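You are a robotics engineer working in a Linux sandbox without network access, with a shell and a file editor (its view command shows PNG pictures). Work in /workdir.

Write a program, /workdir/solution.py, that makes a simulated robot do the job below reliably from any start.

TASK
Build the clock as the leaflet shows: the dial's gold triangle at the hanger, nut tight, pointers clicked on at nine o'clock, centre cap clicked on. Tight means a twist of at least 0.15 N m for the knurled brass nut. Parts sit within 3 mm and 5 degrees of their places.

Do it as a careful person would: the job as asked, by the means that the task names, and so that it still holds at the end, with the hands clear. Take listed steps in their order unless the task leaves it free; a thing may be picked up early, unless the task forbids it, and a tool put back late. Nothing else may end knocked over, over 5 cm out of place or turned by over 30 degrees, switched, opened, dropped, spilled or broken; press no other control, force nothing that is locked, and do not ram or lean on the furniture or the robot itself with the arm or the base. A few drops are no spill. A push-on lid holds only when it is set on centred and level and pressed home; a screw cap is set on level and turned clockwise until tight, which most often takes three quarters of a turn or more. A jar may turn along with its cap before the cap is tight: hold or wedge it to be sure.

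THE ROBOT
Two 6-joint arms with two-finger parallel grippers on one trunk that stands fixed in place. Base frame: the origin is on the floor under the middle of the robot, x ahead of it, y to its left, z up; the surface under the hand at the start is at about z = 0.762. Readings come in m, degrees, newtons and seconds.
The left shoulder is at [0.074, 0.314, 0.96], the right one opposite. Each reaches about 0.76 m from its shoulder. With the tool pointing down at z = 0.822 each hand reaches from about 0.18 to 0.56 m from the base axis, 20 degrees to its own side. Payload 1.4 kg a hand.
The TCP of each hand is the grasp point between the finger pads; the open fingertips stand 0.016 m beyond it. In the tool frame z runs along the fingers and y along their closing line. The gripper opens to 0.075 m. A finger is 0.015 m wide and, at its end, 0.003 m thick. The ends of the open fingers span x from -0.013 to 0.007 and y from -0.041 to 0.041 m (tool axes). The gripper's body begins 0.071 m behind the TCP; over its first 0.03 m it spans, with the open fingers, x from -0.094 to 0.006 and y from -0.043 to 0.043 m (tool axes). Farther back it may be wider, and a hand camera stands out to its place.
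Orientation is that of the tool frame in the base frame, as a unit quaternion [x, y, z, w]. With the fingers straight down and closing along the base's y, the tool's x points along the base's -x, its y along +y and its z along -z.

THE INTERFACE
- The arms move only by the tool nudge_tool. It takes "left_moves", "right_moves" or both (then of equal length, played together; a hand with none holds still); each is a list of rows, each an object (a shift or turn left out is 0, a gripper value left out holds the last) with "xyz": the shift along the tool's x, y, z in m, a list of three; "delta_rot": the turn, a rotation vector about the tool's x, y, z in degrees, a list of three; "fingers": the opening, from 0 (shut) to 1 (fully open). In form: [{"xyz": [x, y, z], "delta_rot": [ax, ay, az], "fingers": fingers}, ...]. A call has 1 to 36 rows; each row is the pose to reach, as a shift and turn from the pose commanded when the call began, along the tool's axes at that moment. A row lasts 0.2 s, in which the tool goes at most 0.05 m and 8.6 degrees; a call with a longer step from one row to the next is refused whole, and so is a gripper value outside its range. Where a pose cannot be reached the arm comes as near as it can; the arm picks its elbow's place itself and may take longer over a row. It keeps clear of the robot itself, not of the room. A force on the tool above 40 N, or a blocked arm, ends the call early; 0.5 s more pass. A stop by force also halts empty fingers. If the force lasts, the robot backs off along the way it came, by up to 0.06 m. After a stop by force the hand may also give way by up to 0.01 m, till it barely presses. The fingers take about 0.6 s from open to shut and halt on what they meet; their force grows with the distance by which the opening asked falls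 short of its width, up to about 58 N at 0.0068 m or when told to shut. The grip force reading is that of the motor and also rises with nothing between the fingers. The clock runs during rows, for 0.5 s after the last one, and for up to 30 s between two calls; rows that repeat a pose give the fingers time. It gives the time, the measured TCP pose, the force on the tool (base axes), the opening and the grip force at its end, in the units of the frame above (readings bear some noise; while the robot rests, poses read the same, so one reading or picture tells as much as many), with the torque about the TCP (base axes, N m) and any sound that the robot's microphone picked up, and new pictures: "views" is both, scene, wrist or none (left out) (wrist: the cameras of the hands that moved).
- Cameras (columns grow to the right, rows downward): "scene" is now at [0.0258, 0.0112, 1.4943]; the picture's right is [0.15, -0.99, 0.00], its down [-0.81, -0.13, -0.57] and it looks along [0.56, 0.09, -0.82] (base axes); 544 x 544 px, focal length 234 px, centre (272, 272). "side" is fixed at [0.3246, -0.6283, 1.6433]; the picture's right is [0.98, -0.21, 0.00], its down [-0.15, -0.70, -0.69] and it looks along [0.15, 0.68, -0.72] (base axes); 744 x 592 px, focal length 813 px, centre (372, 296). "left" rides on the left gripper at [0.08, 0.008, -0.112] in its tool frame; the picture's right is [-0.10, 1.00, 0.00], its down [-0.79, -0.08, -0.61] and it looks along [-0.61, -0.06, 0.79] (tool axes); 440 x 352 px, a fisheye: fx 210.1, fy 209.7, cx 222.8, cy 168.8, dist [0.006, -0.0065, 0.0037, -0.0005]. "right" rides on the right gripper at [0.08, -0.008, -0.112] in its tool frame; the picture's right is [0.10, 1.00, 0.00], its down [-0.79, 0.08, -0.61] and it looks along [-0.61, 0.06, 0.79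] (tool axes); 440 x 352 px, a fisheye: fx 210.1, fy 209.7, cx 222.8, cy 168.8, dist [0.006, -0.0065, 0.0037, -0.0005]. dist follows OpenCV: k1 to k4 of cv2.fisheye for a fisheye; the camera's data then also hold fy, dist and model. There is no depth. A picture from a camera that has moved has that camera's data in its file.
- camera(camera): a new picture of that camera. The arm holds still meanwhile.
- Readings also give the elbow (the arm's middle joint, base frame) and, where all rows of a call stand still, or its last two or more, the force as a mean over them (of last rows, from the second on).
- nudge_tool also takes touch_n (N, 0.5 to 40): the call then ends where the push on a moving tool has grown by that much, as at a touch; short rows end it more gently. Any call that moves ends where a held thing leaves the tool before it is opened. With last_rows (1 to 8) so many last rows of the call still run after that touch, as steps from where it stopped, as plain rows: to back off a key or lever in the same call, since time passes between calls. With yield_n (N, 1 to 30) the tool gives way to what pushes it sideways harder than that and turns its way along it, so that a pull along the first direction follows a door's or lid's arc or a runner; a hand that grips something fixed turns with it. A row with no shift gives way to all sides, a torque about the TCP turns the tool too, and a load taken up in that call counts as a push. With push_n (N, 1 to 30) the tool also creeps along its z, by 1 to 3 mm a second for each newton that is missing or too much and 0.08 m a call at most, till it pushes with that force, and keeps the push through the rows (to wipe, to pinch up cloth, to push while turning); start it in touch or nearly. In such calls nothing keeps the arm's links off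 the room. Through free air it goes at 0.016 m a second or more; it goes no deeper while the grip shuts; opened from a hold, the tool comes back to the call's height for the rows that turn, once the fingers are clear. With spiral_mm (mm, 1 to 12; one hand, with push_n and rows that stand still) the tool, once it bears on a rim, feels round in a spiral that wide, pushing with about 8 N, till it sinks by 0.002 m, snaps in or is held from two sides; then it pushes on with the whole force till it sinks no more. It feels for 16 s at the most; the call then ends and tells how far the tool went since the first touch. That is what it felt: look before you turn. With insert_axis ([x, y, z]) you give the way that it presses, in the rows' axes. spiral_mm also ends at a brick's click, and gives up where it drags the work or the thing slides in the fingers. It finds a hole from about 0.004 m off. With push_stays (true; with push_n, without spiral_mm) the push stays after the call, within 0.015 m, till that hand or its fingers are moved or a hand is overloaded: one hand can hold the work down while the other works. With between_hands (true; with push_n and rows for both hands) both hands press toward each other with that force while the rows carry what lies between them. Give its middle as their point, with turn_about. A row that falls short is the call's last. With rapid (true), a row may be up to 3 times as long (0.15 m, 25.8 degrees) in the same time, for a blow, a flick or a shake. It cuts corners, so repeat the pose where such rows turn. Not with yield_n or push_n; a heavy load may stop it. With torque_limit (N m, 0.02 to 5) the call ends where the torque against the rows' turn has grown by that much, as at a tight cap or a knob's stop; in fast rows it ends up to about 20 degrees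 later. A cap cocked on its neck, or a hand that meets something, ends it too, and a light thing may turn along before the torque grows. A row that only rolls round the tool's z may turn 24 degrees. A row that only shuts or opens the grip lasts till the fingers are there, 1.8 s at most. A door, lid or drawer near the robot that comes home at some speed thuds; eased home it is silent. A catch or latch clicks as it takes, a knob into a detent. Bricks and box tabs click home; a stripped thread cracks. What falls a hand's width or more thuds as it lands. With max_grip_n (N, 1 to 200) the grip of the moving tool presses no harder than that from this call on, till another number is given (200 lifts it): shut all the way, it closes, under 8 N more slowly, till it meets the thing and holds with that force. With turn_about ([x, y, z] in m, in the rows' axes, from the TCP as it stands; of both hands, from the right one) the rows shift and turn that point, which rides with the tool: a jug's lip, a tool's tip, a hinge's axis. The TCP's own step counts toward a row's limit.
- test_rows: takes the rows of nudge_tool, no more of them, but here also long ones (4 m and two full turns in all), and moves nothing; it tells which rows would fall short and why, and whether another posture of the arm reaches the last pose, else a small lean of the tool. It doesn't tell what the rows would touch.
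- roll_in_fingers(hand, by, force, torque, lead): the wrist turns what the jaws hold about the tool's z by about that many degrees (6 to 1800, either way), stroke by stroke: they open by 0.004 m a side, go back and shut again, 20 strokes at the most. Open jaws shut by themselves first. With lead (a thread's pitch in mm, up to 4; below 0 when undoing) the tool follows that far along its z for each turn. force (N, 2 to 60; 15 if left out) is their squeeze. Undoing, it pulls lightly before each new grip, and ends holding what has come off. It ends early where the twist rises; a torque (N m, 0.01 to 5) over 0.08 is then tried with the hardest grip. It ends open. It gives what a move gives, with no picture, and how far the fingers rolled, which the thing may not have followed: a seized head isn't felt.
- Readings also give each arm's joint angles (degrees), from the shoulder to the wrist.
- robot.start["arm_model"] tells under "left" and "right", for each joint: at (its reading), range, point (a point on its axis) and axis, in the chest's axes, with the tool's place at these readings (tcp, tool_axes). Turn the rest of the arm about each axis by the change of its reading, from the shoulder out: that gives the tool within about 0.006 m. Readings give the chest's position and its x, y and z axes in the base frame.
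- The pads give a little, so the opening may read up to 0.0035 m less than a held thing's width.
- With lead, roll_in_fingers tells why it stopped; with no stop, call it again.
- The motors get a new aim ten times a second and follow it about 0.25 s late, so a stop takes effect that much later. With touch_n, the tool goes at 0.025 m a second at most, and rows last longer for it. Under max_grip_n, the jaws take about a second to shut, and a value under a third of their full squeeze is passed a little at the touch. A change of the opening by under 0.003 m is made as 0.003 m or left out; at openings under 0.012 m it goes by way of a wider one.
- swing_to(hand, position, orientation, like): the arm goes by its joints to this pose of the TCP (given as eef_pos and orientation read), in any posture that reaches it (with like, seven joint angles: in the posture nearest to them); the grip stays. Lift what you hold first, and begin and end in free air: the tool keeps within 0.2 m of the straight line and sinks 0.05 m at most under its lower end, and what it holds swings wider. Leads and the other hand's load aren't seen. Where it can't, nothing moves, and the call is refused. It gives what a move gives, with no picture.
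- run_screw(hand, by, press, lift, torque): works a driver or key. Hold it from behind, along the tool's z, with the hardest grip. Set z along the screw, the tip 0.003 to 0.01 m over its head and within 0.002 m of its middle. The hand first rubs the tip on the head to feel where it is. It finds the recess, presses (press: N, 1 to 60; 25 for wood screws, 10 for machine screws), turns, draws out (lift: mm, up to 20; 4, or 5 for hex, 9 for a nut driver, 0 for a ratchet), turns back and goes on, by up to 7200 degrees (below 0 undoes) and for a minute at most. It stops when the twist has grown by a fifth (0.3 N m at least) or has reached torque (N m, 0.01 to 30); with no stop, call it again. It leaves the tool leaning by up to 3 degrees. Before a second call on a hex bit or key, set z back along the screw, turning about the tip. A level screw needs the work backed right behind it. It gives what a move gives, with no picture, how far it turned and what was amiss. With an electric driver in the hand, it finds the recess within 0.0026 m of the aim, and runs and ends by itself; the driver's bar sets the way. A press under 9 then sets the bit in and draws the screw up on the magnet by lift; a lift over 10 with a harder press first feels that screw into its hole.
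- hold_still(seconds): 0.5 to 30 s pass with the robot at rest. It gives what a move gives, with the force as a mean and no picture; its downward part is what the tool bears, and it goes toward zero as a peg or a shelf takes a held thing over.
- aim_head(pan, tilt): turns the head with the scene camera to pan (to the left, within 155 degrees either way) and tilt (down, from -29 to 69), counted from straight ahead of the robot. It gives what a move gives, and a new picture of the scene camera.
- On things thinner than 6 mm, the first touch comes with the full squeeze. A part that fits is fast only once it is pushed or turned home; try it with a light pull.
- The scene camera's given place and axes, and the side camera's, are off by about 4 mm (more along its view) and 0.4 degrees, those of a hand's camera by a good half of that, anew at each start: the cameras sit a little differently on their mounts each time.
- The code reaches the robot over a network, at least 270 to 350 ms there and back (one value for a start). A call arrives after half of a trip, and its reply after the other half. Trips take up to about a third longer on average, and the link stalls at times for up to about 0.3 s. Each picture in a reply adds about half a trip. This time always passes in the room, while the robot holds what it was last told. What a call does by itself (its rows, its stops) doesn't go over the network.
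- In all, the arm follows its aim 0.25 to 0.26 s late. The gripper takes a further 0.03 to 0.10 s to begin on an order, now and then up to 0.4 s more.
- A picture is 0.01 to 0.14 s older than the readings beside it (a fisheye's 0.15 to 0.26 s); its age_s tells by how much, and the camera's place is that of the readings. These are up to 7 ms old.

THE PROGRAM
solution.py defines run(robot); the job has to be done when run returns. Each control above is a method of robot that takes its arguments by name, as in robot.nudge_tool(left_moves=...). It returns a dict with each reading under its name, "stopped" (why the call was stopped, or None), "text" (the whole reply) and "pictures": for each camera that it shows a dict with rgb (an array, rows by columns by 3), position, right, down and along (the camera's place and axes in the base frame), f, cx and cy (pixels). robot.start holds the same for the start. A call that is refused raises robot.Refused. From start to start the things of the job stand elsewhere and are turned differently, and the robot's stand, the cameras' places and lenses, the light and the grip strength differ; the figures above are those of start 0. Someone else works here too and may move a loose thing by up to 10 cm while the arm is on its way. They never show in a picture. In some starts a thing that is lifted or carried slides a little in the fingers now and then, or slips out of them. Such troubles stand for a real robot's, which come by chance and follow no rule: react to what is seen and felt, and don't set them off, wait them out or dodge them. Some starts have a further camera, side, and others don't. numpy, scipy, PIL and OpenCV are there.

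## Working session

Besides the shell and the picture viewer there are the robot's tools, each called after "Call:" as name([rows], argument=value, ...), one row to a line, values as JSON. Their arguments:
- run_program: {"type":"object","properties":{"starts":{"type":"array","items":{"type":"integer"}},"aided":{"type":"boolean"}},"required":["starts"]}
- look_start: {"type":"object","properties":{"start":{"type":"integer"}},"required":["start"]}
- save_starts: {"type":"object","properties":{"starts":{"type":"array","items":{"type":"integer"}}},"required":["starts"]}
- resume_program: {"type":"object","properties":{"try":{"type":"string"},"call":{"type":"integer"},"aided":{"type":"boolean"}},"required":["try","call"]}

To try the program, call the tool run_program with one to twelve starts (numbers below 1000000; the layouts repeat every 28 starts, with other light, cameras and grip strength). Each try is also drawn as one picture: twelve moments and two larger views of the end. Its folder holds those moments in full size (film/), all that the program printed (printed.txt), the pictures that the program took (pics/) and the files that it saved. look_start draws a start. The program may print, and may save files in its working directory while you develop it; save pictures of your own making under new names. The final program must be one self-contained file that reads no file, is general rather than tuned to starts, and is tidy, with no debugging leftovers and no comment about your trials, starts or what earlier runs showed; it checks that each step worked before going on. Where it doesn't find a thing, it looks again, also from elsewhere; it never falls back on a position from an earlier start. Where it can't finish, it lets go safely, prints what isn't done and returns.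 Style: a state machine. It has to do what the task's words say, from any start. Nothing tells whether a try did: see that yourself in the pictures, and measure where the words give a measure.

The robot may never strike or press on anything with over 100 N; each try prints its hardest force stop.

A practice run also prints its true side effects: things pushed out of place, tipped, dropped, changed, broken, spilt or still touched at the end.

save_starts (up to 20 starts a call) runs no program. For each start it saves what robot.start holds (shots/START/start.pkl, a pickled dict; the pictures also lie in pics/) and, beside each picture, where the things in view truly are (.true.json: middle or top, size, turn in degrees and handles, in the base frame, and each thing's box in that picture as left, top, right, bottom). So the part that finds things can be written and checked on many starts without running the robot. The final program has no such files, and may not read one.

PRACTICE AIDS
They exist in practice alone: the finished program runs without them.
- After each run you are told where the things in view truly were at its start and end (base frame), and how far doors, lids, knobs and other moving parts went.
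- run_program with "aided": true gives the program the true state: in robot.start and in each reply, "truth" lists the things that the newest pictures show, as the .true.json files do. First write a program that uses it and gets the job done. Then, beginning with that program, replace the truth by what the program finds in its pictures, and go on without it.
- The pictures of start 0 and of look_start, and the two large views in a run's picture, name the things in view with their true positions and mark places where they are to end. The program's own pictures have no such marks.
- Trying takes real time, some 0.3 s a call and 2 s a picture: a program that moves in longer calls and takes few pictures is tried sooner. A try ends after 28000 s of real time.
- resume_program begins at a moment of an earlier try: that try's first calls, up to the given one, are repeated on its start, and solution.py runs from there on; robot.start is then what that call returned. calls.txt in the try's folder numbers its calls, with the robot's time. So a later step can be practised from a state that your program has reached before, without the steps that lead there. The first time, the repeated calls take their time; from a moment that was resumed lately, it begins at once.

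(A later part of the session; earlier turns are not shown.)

View /workdir/v/m.png

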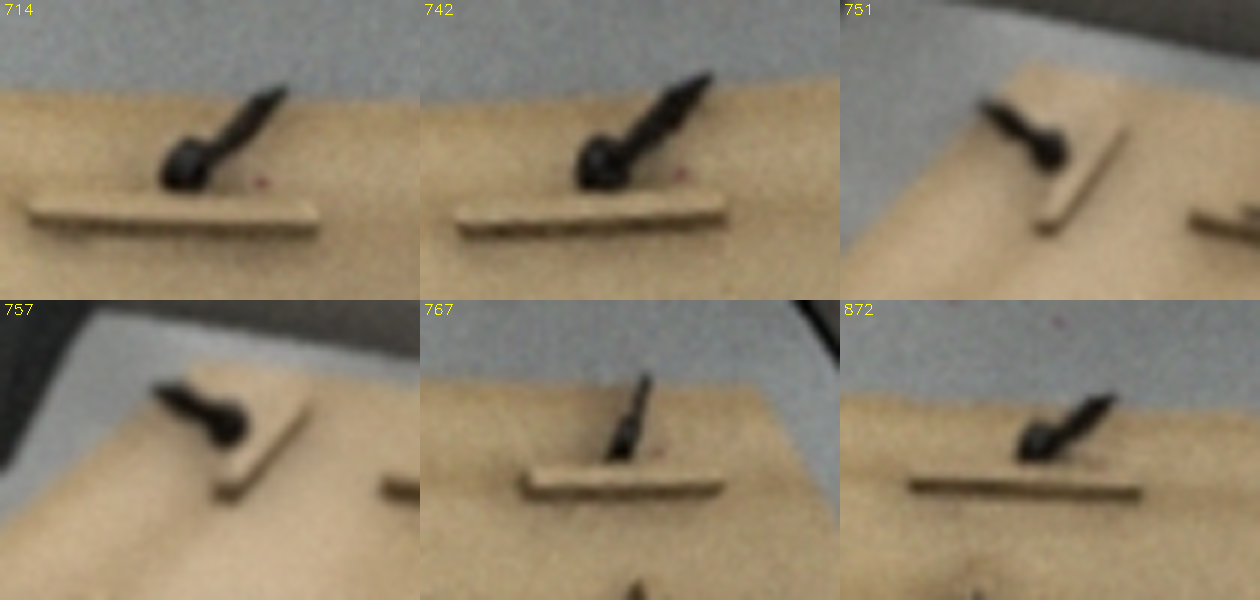

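```bash
cd /workdir; wc -l src/*; cat src/01_geometry.py src/02_solids.py
```

```text
  119 src/01_geometry.py
  135 src/02_solids.py
  268 src/03_pictures.py
   67 src/04_survey.py
  261 src/05_arm.py
  157 src/06_world.py
   70 src/07_parts.py
  512 src/08_job.py
  391 src/09_job2.py
 1980 total
"""Builds the poured clock: spacer, dial, washer, nut, hour pointer, minute pointer, cap.

The arms are soft and their readings are off by millimetres, so every fine move is
steered by the hand cameras: models of the things are fitted to the edges in each
picture, and short pulses on the joints take out what error is left.

Lengths are in metres, angles in degrees, and poses are 4 x 4 matrices.
"""
from collections import Counter, namedtuple
from contextlib import suppress
from dataclasses import dataclass
from functools import lru_cache
from itertools import product

import cv2
import numpy as np
from scipy.ndimage import gaussian_filter1d
from scipy.spatial import ConvexHull
from scipy.spatial.transform import Rotation


class Trouble(Exception):
    """A step did not work out."""


class OutOfReach(Trouble):
    """An arm cannot take a pose."""


class NotSeen(Trouble):
    """A thing does not show where it was expected."""


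class Stopped(Trouble):
    """The robot cut a move short."""


# ---------------------------------------------------------------- geometry

UP = np.array([0.0, 0.0, 1.0])
ORIGIN = np.zeros(3)


def rotation(vector):
    """Matrix of a rotation vector given in radians."""
    return cv2.Rodrigues(np.array(vector, float))[0]


def rotation_vector(R):
    return Rotation.from_matrix(R).as_rotvec()


def about_x(degrees):
    return rotation([np.radians(degrees), 0, 0])


def about_y(degrees):
    return rotation([0, np.radians(degrees), 0])


def about_z(degrees):
    return rotation([0, 0, np.radians(degrees)])


def frame(place=ORIGIN, R=np.eye(3)):
    T = np.eye(4)
    T[:3, :3], T[:3, 3] = R, place
    return T


def inv(T):
    return frame(-T[:3, :3].T @ T[:3, 3], T[:3, :3].T)


def apply(T, points):
    return np.asarray(points) @ T[:3, :3].T + T[:3, 3]


def unit(v):
    return v / np.maximum(np.linalg.norm(v, axis=-1, keepdims=True), 1e-12)


def twist(A, B):
    """Shift and rotation vector that take pose B to pose A."""
    return np.r_[A[:3, 3] - B[:3, 3], rotation_vector(A[:3, :3] @ B[:3, :3].T)]


def shifted(T, step):
    """Pose T moved by a shift or by a twist."""
    R = rotation(step[3:]) @ T[:3, :3] if len(step) > 3 else T[:3, :3]
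    return frame(T[:3, 3] + step[:3], R)


def turned(T, pivot, R):
    """Pose T turned by R about a point."""
    return frame(pivot - R @ pivot, R) @ T


def wrap(degrees):
    return (degrees + 180) % 360 - 180


def heading(T):
    return np.degrees(np.arctan2(T[1, 0], T[0, 0]))


def slant(T):
    """Angle between the z axes of T and of the frame it is given in."""
    return np.degrees(np.arccos(np.clip(T[2, 2], -1, 1)))


def toward(azimuth):
    return about_z(azimuth)[:, 0]


def lean(azimuth, tilt):
    """Tool orientation: fingers down, then tilted to point along the azimuth."""
    return about_z(azimuth) @ about_y(-tilt) @ np.diag([-1.0, 1.0, -1.0])


# ---------------------------------------------------------------- shapes of the things

class Solid:
    """A convex body of one material."""

    def __init__(self, points, material):
        points = np.asarray(points, float)
        hull = ConvexHull(points)
        self.points, self.material = points, material
        self.middle = points.mean(0)
        self.size = np.linalg.norm(points - self.middle, axis=1).max()
        self.planes, face = np.unique(np.round(hull.equations, 7), axis=0, return_inverse=True)
        face = face.ravel()
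        edges = np.array([(*np.delete(hull.simplices[i], k), face[i], face[j])
                          for i in range(len(face)) for k, j in enumerate(hull.neighbors[i])
                          if j > i and face[i] != face[j]])
        self.starts, self.ends, self.faces = points[edges[:, 0]], points[edges[:, 1]], edges[:, 2:]

    def outline(self, eye, step):
        """Points on the outline seen from eye, step radians apart, with their outward normals."""
        facing = self.planes[:, :3] @ eye + self.planes[:, 3] > 0
        rim = facing[self.faces[:, 0]] != facing[self.faces[:, 1]]
        if not rim.any():
            return np.zeros((0, 3)), np.zeros((0, 3))
        a, b = self.starts[rim] - eye, self.ends[rim] - eye
        cross = np.cross(a, b)
        normals = unit(cross) * np.sign(np.sum(cross * (a + eye - self.middle), 1))[:, None]
        arcs = np.arctan2(np.linalg.norm(cross, axis=1), np.sum(a * b, 1))
        total = np.r_[0, np.cumsum(arcs)]
        along = np.arange(step / 2, total[-1], step)
        i = np.searchsorted(total, along) - 1
        share = (along - total[i]) / arcs[i]
        near = share * np.linalg.norm(a, axis=1)[i]
        share = near / (near + (1 - share) * np.linalg.norm(b, axis=1)[i])
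        return eye + a[i] + (b[i] - a[i]) * share[:, None], normals[i]

    def hit(self, eye, rays):
        """Distance along each ray to the body, infinite for a miss."""
        distance = np.full(len(rays), np.inf)
        near = np.linalg.norm(np.cross(rays, self.middle - eye), axis=1) < self.size
        slope = rays[near] @ self.planes[:, :3].T
        with np.errstate(divide='ignore', invalid='ignore'):
            t = -(self.planes[:, :3] @ eye + self.planes[:, 3]) / slope
        enter, leave = np.where(slope < 0, t, 0).max(1), np.where(slope >= 0, t, np.inf).min(1)
        distance[near] = np.where((enter < leave) & (enter > 0), enter, np.inf)
        return distance


def box(xs, ys, zs, material):
    return Solid([(x, y, z) for x in xs for y in ys for z in zs], material)


def lathe(profile, material, at=(0, 0), sides=32):
    """Body of revolution from a list of (radius, height)."""
    angles = np.arange(sides) * 2 * np.pi / sides
    grow = 2 / (1 + np.cos(np.pi / sides))
    return Solid([(at[0] + grow * r * np.cos(a), at[1] + grow * r * np.sin(a), z)
                  for r, z in profile for a in angles], material)


def disc(radius, bottom, top, material, at=(0, 0), sides=32):
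    return lathe([(radius, bottom), (radius, top)], material, at, sides)


def rounded_block(half, radius, bottom, top, material):
    profile = [(radius, bottom), (radius, top - radius), (0.707 * radius, top - 0.293 * radius), (0, top)]
    return Solid([(sx * (half - radius + r * np.cos(a)), sy * (half - radius + r * np.sin(a)), z)
                  for sx in (1, -1) for sy in (1, -1) for a in np.radians([0, 45, 90])
                  for r, z in profile], material)


def pointer(length, widest_at, half_width):
    blade = [(x, side * y, z) for x, y in ((0.006, 0.00286), (widest_at, half_width), (length, 0.0002))
             for side in (1, -1) for z in (0, 0.0024)]
    return [disc(0.008, 0, 0.0065, 'black'), Solid(blade, 'black')]


def board():
    return [box((-0.10, 0.10), (-0.12, 0.12), (-0.00005, 0), 'wood'),
            box((-0.09998, 0.09998), (-0.11998, 0.11998), (-0.0088, -0.00005), 'shaded wood')]


@lru_cache(None)
def gripper(opening):
    """Fingers (the first four bodies) and gripper body in the tool frame."""
    knuckle = [(0.006, 0, -0.0104), (0.006, 0.0075, -0.0104),
               (-0.0269, 0.0004, -0.0104), (-0.0269, 0.004, -0.0104)]
    tip = [(x, y, 0.016) for x in (0.006, -0.0063) for y in (0.00015, 0.00277)]
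    root = [(0.009, 0.0208, -0.05), (0.009, 0.004, -0.05), (-0.05, 0.004, -0.05), (-0.05, 0.012, -0.05)]
    fingers = [Solid([(x, side * (opening / 2 + y), z) for x, y, z in knuckle + end], 'robot')
               for side in (1, -1) for end in (tip, root)]
    wide = opening / 2 + 0.032
    return fingers + [box((-0.094, 0.010), (-wide, wide), (-0.07, -0.048), 'robot'),
                      box((-0.094, 0.012), (-0.055, 0.055), (-0.13, -0.06), 'robot')]


CORNER = np.array([0.006, 0.0, 0.016])   # lowest edge of the fingertips of a tilted tool
HAND_POINTS = np.vstack([np.mgrid[-0.094:0.012:6j, -0.058:0.058:6j, -0.13:-0.048:5j].reshape(3, -1).T,
                         np.mgrid[-0.02:0.006:2j, -0.025:0.025:3j, -0.03:0.016:3j].reshape(3, -1).T])
BENCH = box((0.25, 0.8), (-0.7, 0.7), (0.73, 0.74), 'table')

# The clock's frame: origin on top of the movement, z up the shaft, x toward the hanger.
MOVEMENT_TOP = 0.818
SHAFT_TOP = 0.042
BLOCK = box((-0.0422, 0.0422), (-0.0422, 0.0422), (-0.067, -0.007), 'wood')
MOVEMENT = rounded_block(0.0287, 0.0042, -0.007, 0.0002, 'black')
HANGER = box((0.028, 0.098), (-0.007, 0.007), (-0.005, -0.003), 'steel')
SHAFT = [lathe([(0.0039, 0), (0.0039, 0.0203), (0.0029, 0.0215)], 'brass', sides=20),
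         disc(0.0029, 0.0215, 0.0295, 'white', sides=16),
         disc(0.0023, 0.0295, 0.0355, 'brass', sides=16),
         disc(0.0009, 0.0355, 0.042, 'steel', sides=12)]

# A board's frame: origin in the middle of its top.
BOARD_TOP = 0.7485
BOARD_HALF = (0.10, 0.12)
DIAL_STAND = disc(0.03, 0, 0.046, 'wood', at=(0.01, 0.04))

# A part's frame: origin in the middle of its foot, x toward its tip or its triangle.
DIAL_RADIUS, DIAL_THICKNESS = 0.075, 0.0056
DIAL_DOTS = np.array([apply(frame(R=about_z(30 * hour)), [0.0632, 0, DIAL_THICKNESS])
                      for hour in range(1, 12)])
DOME = [(0.0065 * np.cos(a), 0.0066 + 0.0034 * np.sin(a)) for a in np.radians([0, 25, 50, 75, 89])]
SHAPES = {
    'spacer': [disc(0.016, 0, 0.004, 'black')],
    'dial': [disc(DIAL_RADIUS, 0, DIAL_THICKNESS, 'resin', sides=90)],
    'washer': [disc(0.011, 0, 0.002, 'brass')],
    'nut': [disc(0.0125, 0, 0.0075, 'brass')],
    'hour pointer': pointer(0.0437, 0.0267, 0.00675),
    'minute pointer': pointer(0.0625, 0.0397, 0.00486),
    'cap': [lathe([(0.0065, 0)] + DOME, 'brass', sides=24)],
}
THICKNESS = {name: solids[0].points[:, 2].max() for name, solids in SHAPES.items()}
TRIANGLE = box((0.053, 0.074), (-0.011, 0.011), (0, DIAL_THICKNESS), 'brass')
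```

```bash
cd /workdir; cat src/03_pictures.py
```

```text
# ---------------------------------------------------------------- pictures

COLOURS = {'table': (1, 1, 1), 'steel': (1, 1, 1), 'white': (1, 1, 1), 'wood': (1, 0.79, 0.5),
           'shaded wood': (1, 0.79, 0.5), 'brass': (1, 0.68, 0.12), 'resin': (0.15, 0.6, 0.72),
           'black': (0, 0, 0), 'robot': (0, 0, 0)}
MATERIALS = list(COLOURS)


def contrast(inside, outside):
    """Weights on red, green and blue that tell one material from another; zero if none do."""
    a, b = np.array(COLOURS[inside], float), np.array(COLOURS[outside], float)
    if (inside, outside) == ('wood', 'shaded wood'):
        return np.array([0.7, 0.3, 0])
    if (inside, outside) == ('shaded wood', 'table'):
        return np.array([0, 0, -1.0])
    if outside == 'robot' or np.allclose(a, b):
        return np.zeros(3)
    if not a.any() or not b.any():
        return unit(a) - unit(b)
    if {inside, outside} == {'brass', 'resin'}:
        return np.array([0.6, 0.15, -0.75]) * (1 if inside == 'brass' else -1)
    if 'resin' in (inside, outside):
        return np.array([-1.0 if inside == 'resin' else 1.0, 0, 0])
    return unit(a - (a @ unit(b)) * unit(b))


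CONTRAST = np.array([[contrast(a, b) for b in MATERIALS] for a in MATERIALS])


class Shot:
    """A picture with its camera model; colours are balanced on a part known to be grey."""

    def __init__(self, picture):
        rgb = np.asarray(picture['rgb'], np.float32)
        self.dist = picture.get('dist')
        self.focal = np.array([picture['f'], picture.get('fy', picture['f'])])
        self.centre = np.array([picture['cx'], picture['cy']]) - 0.5
        u, _, vt = np.linalg.svd(np.array([picture['right'], picture['down'], picture['along']]).T)
        self.pose = frame(picture['position'], u @ vt)
        if self.dist is None:
            grey = np.median(rgb[136:-136, 136:-136].reshape(-1, 3), 0)
        else:
            grey = rgb[285:345, 170:270].reshape(-1, 3).mean(0)   # the gripper's body
        self.rgb = rgb * (grey.mean() / np.maximum(grey, 1)).astype(np.float32)
        self.light = 255 * (self.rgb / 255) ** 2.2

    def bend(self, angle):
        return 1 + sum(k * angle ** (2 * i + 2) for i, k in enumerate(self.dist))

    def project(self, X):
        """Pixels of points given in the camera's frame."""
        if self.dist is None:
            return X[..., :2] / np.maximum(X[..., 2:], 1e-3) * self.focal + self.centre
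        radius = np.maximum(np.hypot(X[..., 0], X[..., 1]), 1e-12)
        angle = np.arctan2(radius, X[..., 2])
        return X[..., :2] * (angle * self.bend(angle) / radius)[..., None] * self.focal + self.centre

    def ray(self, pixel):
        flat = (pixel - self.centre) / self.focal
        if self.dist is None:
            return unit(np.r_[flat, 1])
        angle = radius = np.linalg.norm(flat)
        for _ in range(5):
            angle = radius / self.bend(angle)
        return np.r_[unit(flat) * np.sin(angle), np.cos(angle)]

    def inside(self, pixels, margin=4):
        within = ((pixels > margin) & (pixels < np.array(self.rgb.shape[1::-1]) - 1 - margin)).all(-1)
        if self.dist is not None:
            within &= np.linalg.norm(pixels - self.centre, axis=-1) < 222 - margin
        return within


def sample(image, pixels):
    """Interpolated values of an image at a two-dimensional array of pixels."""
    pixels = pixels.astype(np.float32)
    return cv2.remap(image, pixels[..., 0], pixels[..., 1], cv2.INTER_LINEAR, borderMode=cv2.BORDER_REPLICATE)


def placed(bodies, T):
    """Bodies, each with its pose, moved by T."""
    return [(solid, T @ pose) for solid, pose in bodies]


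def at_origin(solids):
    return [(solid, np.eye(4)) for solid in solids]


def cast(bodies, rays):
    """First body (in the camera's frame) on each ray, -1 for none, and its distance."""
    distances = np.array([solid.hit(inv(T)[:3, 3], rays @ T[:3, :3]) for solid, T in bodies])
    nearest = distances.min(0)
    return np.where(np.isfinite(nearest), distances.argmin(0), -1), nearest


def corners(bodies):
    return np.vstack([apply(T, solid.points) for solid, T in bodies])


def silhouette(shot, bodies, window):
    """The pixels of a window (rows, columns) that bodies in the camera's frame cover."""
    rows, columns = window
    mask = np.zeros(shot.rgb[window].shape[:2], np.uint8)
    for solid, T in bodies:
        if apply(T, solid.middle)[2] > 0:
            pixels = shot.project(apply(T, solid.points)) - (columns.start, rows.start)
            cv2.fillConvexPoly(mask, cv2.convexHull(np.round(8 * pixels).astype(np.int32)), 1, shift=3)
    return mask


def visible_edges(shot, bodies, T, others, spacing=2.0):
    """Outline points of a model that should show as clear edges, with normals, colour weights and owners."""
    pixel = 1 / shot.focal[0]
    points, normals, owners = [], [], []
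    for i, (solid, pose) in enumerate(bodies):
        p, n = solid.outline(inv(T @ pose)[:3, 3], spacing * pixel * (1 if solid.size < 0.04 else 1.5))
        points.append(apply(pose, p))
        normals.append(n @ pose[:3, :3].T)
        owners.append(np.full(len(p), i))
    points, normals, owners = np.vstack(points), np.vstack(normals), np.concatenate(owners)
    keep = shot.inside(shot.project(apply(T, points)))
    points, normals, owners = points[keep], normals[keep], owners[keep]
    scene = placed(bodies, T) + list(others)
    materials = np.array([MATERIALS.index(solid.material) for solid, _ in scene] + [MATERIALS.index('table')])
    rays, outward = unit(apply(T, points)), normals @ T[:3, :3].T
    hits = cast(scene, unit(np.vstack([rays + outward * pixel * k for k in (-0.3, -2, 0.4, 2)])))[0].reshape(4, -1)
    seen = materials[hits]
    weights = CONTRAST[materials[owners], seen[2]]
    keep = (hits[0] == owners) & (seen[1] == materials[owners]) & (seen[2] == seen[3]) & weights.any(1)
    return points[keep], normals[keep], weights[keep], owners[keep]


def picture_normals(shot, T, points, normals):
    X, outward = apply(T, points), normals @ T[:3, :3].T
    pixels = shot.project(X)
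    tangent = unit(shot.project(X + 1e-4 * np.cross(unit(X), outward)) - pixels)
    across = np.c_[-tangent[:, 1], tangent[:, 0]]
    return pixels, across * np.sign(np.sum(across * (shot.project(X + 1e-4 * outward) - pixels), 1))[:, None]


def find_edges(shot, pixels, across, weights, reach):
    """Offset and strength of the best edge along each normal; its exact place is read in linear light."""
    steps = np.arange(-reach - 2, reach + 2.01, 0.5)
    lines = pixels[:, None] + across[:, None] * steps[None, :, None]
    along = np.c_[-across[:, 1], across[:, 0]][:, None]

    def slopes(image):
        profile = sum(np.einsum('ntc,nc->nt', sample(image, lines + k * along), weights) for k in (-0.7, 0, 0.7))
        return -2 * gaussian_filter1d(profile / 3, 1.3, axis=1, order=1, mode='nearest')

    strength, slope = slopes(shot.rgb), slopes(shot.light)
    score = strength * np.exp(-0.5 * (steps / (1.5 * reach)) ** 2)
    score[:, :3] = score[:, -3:] = -1e9
    i, row = score.argmax(1), np.arange(len(pixels))
    strength = strength[row, i]
    for _ in range(3):
        climb = (slope[row, i + 1] > slope[row, i]).astype(int) - (slope[row, i - 1] > slope[row, i])
        i = np.clip(i + climb, 2, len(steps) - 3)
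    a, b, c = slope[row, i - 1], slope[row, i], slope[row, i + 1]
    offset = steps[i] + 0.25 * np.clip((a - c) / np.minimum(a - 2 * b + c, -1e-6), -1, 1)
    return offset, np.where((b >= a) & (b >= c), strength, 0)


def find_dots(shot, dots, T, others, reach):
    """The gold dots that show, and their middles in the picture."""
    pixels = shot.project(apply(T, dots))
    clear = shot.inside(pixels, 8)
    for step in ([1, 0, 0], [-1, 0, 0], [0, 1, 0], [0, -1, 0]):
        X = apply(T, dots + 0.005 * np.array(step))
        clear &= cast(others, unit(X))[1] > np.linalg.norm(X, axis=1)
    spread = np.stack([shot.project(apply(T, dots + step)) - pixels for step in np.eye(3)[:2] * 0.004], -1)
    shape = np.linalg.inv(spread @ spread.transpose(0, 2, 1) + 4 * np.eye(2))
    grid = np.mgrid[-8:8.1:0.5, -8:8.1:0.5].reshape(2, -1).T
    window = np.clip(3 - 2 * np.einsum('gi,nij,gj->ng', grid, shape, grid), 0, 1)
    for mask in [np.linalg.norm(grid, axis=1) < reach + 2] + [window] * 3:
        gold = np.maximum(sample(shot.rgb, pixels[:, None] + grid) @ [0.4, 0.6, -1] - 4, 0)
        weight = gold ** 1.5 * mask
        pixels = pixels + weight @ grid / (weight.sum(1)[:, None] + 1e-6)
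    clear &= gold[:, len(grid) // 2] > 10
    return dots[clear], pixels[clear]


def search(shot, bodies, T, others, degrees):
    """Pose within some degrees of the view whose outline lies best on the picture's edges."""
    points, normals, weights, _ = visible_edges(shot, bodies, T, others, spacing=4)
    if len(points) < 10:
        return T
    across = picture_normals(shot, T, points, normals)[1]
    smooth = cv2.GaussianBlur(shot.rgb, (0, 0), 1.5)
    middle = apply(T, points).mean(0)
    count = int(np.radians(degrees) * shot.focal[0] / 2)
    shifts = np.mgrid[-count:count + 1, -count:count + 1].reshape(2, -1).T * 2.0
    highest, found = -np.inf, T
    for roll in np.radians(np.linspace(-degrees, degrees, 7)):
        for scale in (0.94, 1, 1.06):
            tried = shifted(turned(T, ORIGIN, rotation(unit(middle) * roll)), middle * (scale - 1))
            pixels = shot.project(apply(tried, points))
            inner, outer = (sample(smooth, pixels + k * across + shifts[:, None]) for k in (-2, 2))
            scores = np.tanh(np.einsum('snc,nc->sn', inner - outer, weights) / 15).mean(1)
            if scores.max() > highest:
                highest, centre = scores.max(), pixels.mean(0)
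                swing = np.cross(shot.ray(centre), shot.ray(centre + shifts[scores.argmax()]))
                found = turned(tried, ORIGIN, rotation(swing))
    return found


def belief(shift, degrees, axes=np.eye(3)):
    """Information matrix of a pose known to these standard deviations along and about the axes."""
    deviations = np.r_[np.broadcast_to(shift, 3), np.radians(np.broadcast_to(degrees, 3))]
    both = np.kron(np.eye(2), axes)
    return both @ np.diag(deviations ** -2.0) @ both.T


class Fit:
    """The pose of a model in the camera's frame, fitted to a picture's edges from a first guess.

    prior is the belief in the guess, about pivot; share is the part of the outline that was found.
    """

    def __init__(self, shot, bodies, guess, others, prior, pivot=None, reaches=(6, 4, 2.5, 2, 2), dots=None):
        self.pose, self.share, self.found, self.owners = guess, 0.0, np.zeros(0, bool), np.zeros(0, int)
        self.information = prior
        pivot = guess[:3, 3] if pivot is None else pivot
        for reach in reaches:
            points, normals, weights, owners = visible_edges(shot, bodies, self.pose, others)
            if len(points) < 6:
                return
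            pixels, across = picture_normals(shot, self.pose, points, normals)
            offset, strength = find_edges(shot, pixels, across, weights, reach)
            goals, trust = pixels + across * offset[:, None], np.clip((strength - 1.5) / 4, 0, 1)
            if dots is not None:
                shown, middles = find_dots(shot, dots, self.pose, placed(bodies[1:], self.pose) + others, reach)
                points, goals = np.vstack([points, shown, shown]), np.vstack([goals, middles, middles])
                across = np.vstack([across, np.repeat(np.eye(2), len(shown), 0)])
                trust, owners = np.r_[trust, [6] * 2 * len(shown)], np.r_[owners, [-1] * 2 * len(shown)]
            for scale in (reach, reach / 2, max(reach / 3, 0.8), max(reach / 4, 0.8)):
                X = apply(self.pose, points)
                pixels = shot.project(X)
                misses = np.sum((goals - pixels) * across, 1)
                slopes = np.stack([np.sum((shot.project(X + 1e-5 * e) - pixels) * across, 1)
                                   for e in np.eye(3)], 1) / 1e-5
                J = np.c_[slopes, np.cross(X - pivot, slopes)]
                weight = 4 * trust / (1 + (misses / scale) ** 2) ** 2
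                moved = self.pose @ inv(guess)
                drift = np.r_[apply(moved, pivot) - pivot, rotation_vector(moved[:3, :3])]
                self.information = J.T @ (J * weight[:, None]) + prior
                step = np.linalg.solve(self.information, J.T @ (weight * misses) - prior @ drift)
                self.pose = shifted(turned(self.pose, pivot, rotation(step[3:])), step[:3])
        misses = np.sum((goals - shot.project(apply(self.pose, points))) * across, 1)
        self.points, self.owners, self.found = points, owners, (np.abs(misses) < 1) & (trust > 0.3)
        self.share = self.found.sum() / max(len(points), 12)


def triangle_angle(shot, T):
    """Where the gold triangle lies on a dial at pose T (camera's frame), and how well the pattern matches."""
    angles, radii = np.radians(np.arange(0, 360, 0.5)), np.arange(0.052, 0.074, 0.001)[:, None]
    x, y = radii * np.cos(angles), radii * np.sin(angles)
    pixels = shot.project(apply(T, np.stack([x, y, np.full_like(x, DIAL_THICKNESS)], -1)))
    colours = sample(shot.rgb, pixels)
    gold = np.clip(6 * (colours[..., 0] - colours[..., 2]) / (colours.sum(-1) + 30), 0, 1) * shot.inside(pixels)
    pattern = np.clip(((x - 0.0535) * 0.55 - np.abs(y)) / 0.001 + 0.5, 0, 1)
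    for hour, (dx, dy, _) in enumerate(DIAL_DOTS, 1):
        pattern += np.exp(-((x - dx) ** 2 + (y - dy) ** 2) / (2 * (0.002 if hour % 3 else 0.003) ** 2))
    pattern -= pattern.mean(1, keepdims=True)
    match = np.fft.irfft((np.fft.rfft(gold) * np.conj(np.fft.rfft(pattern))).sum(0))
    return wrap(np.degrees(angles[match.argmax()])), match.max() / (pattern ** 2).sum()
```

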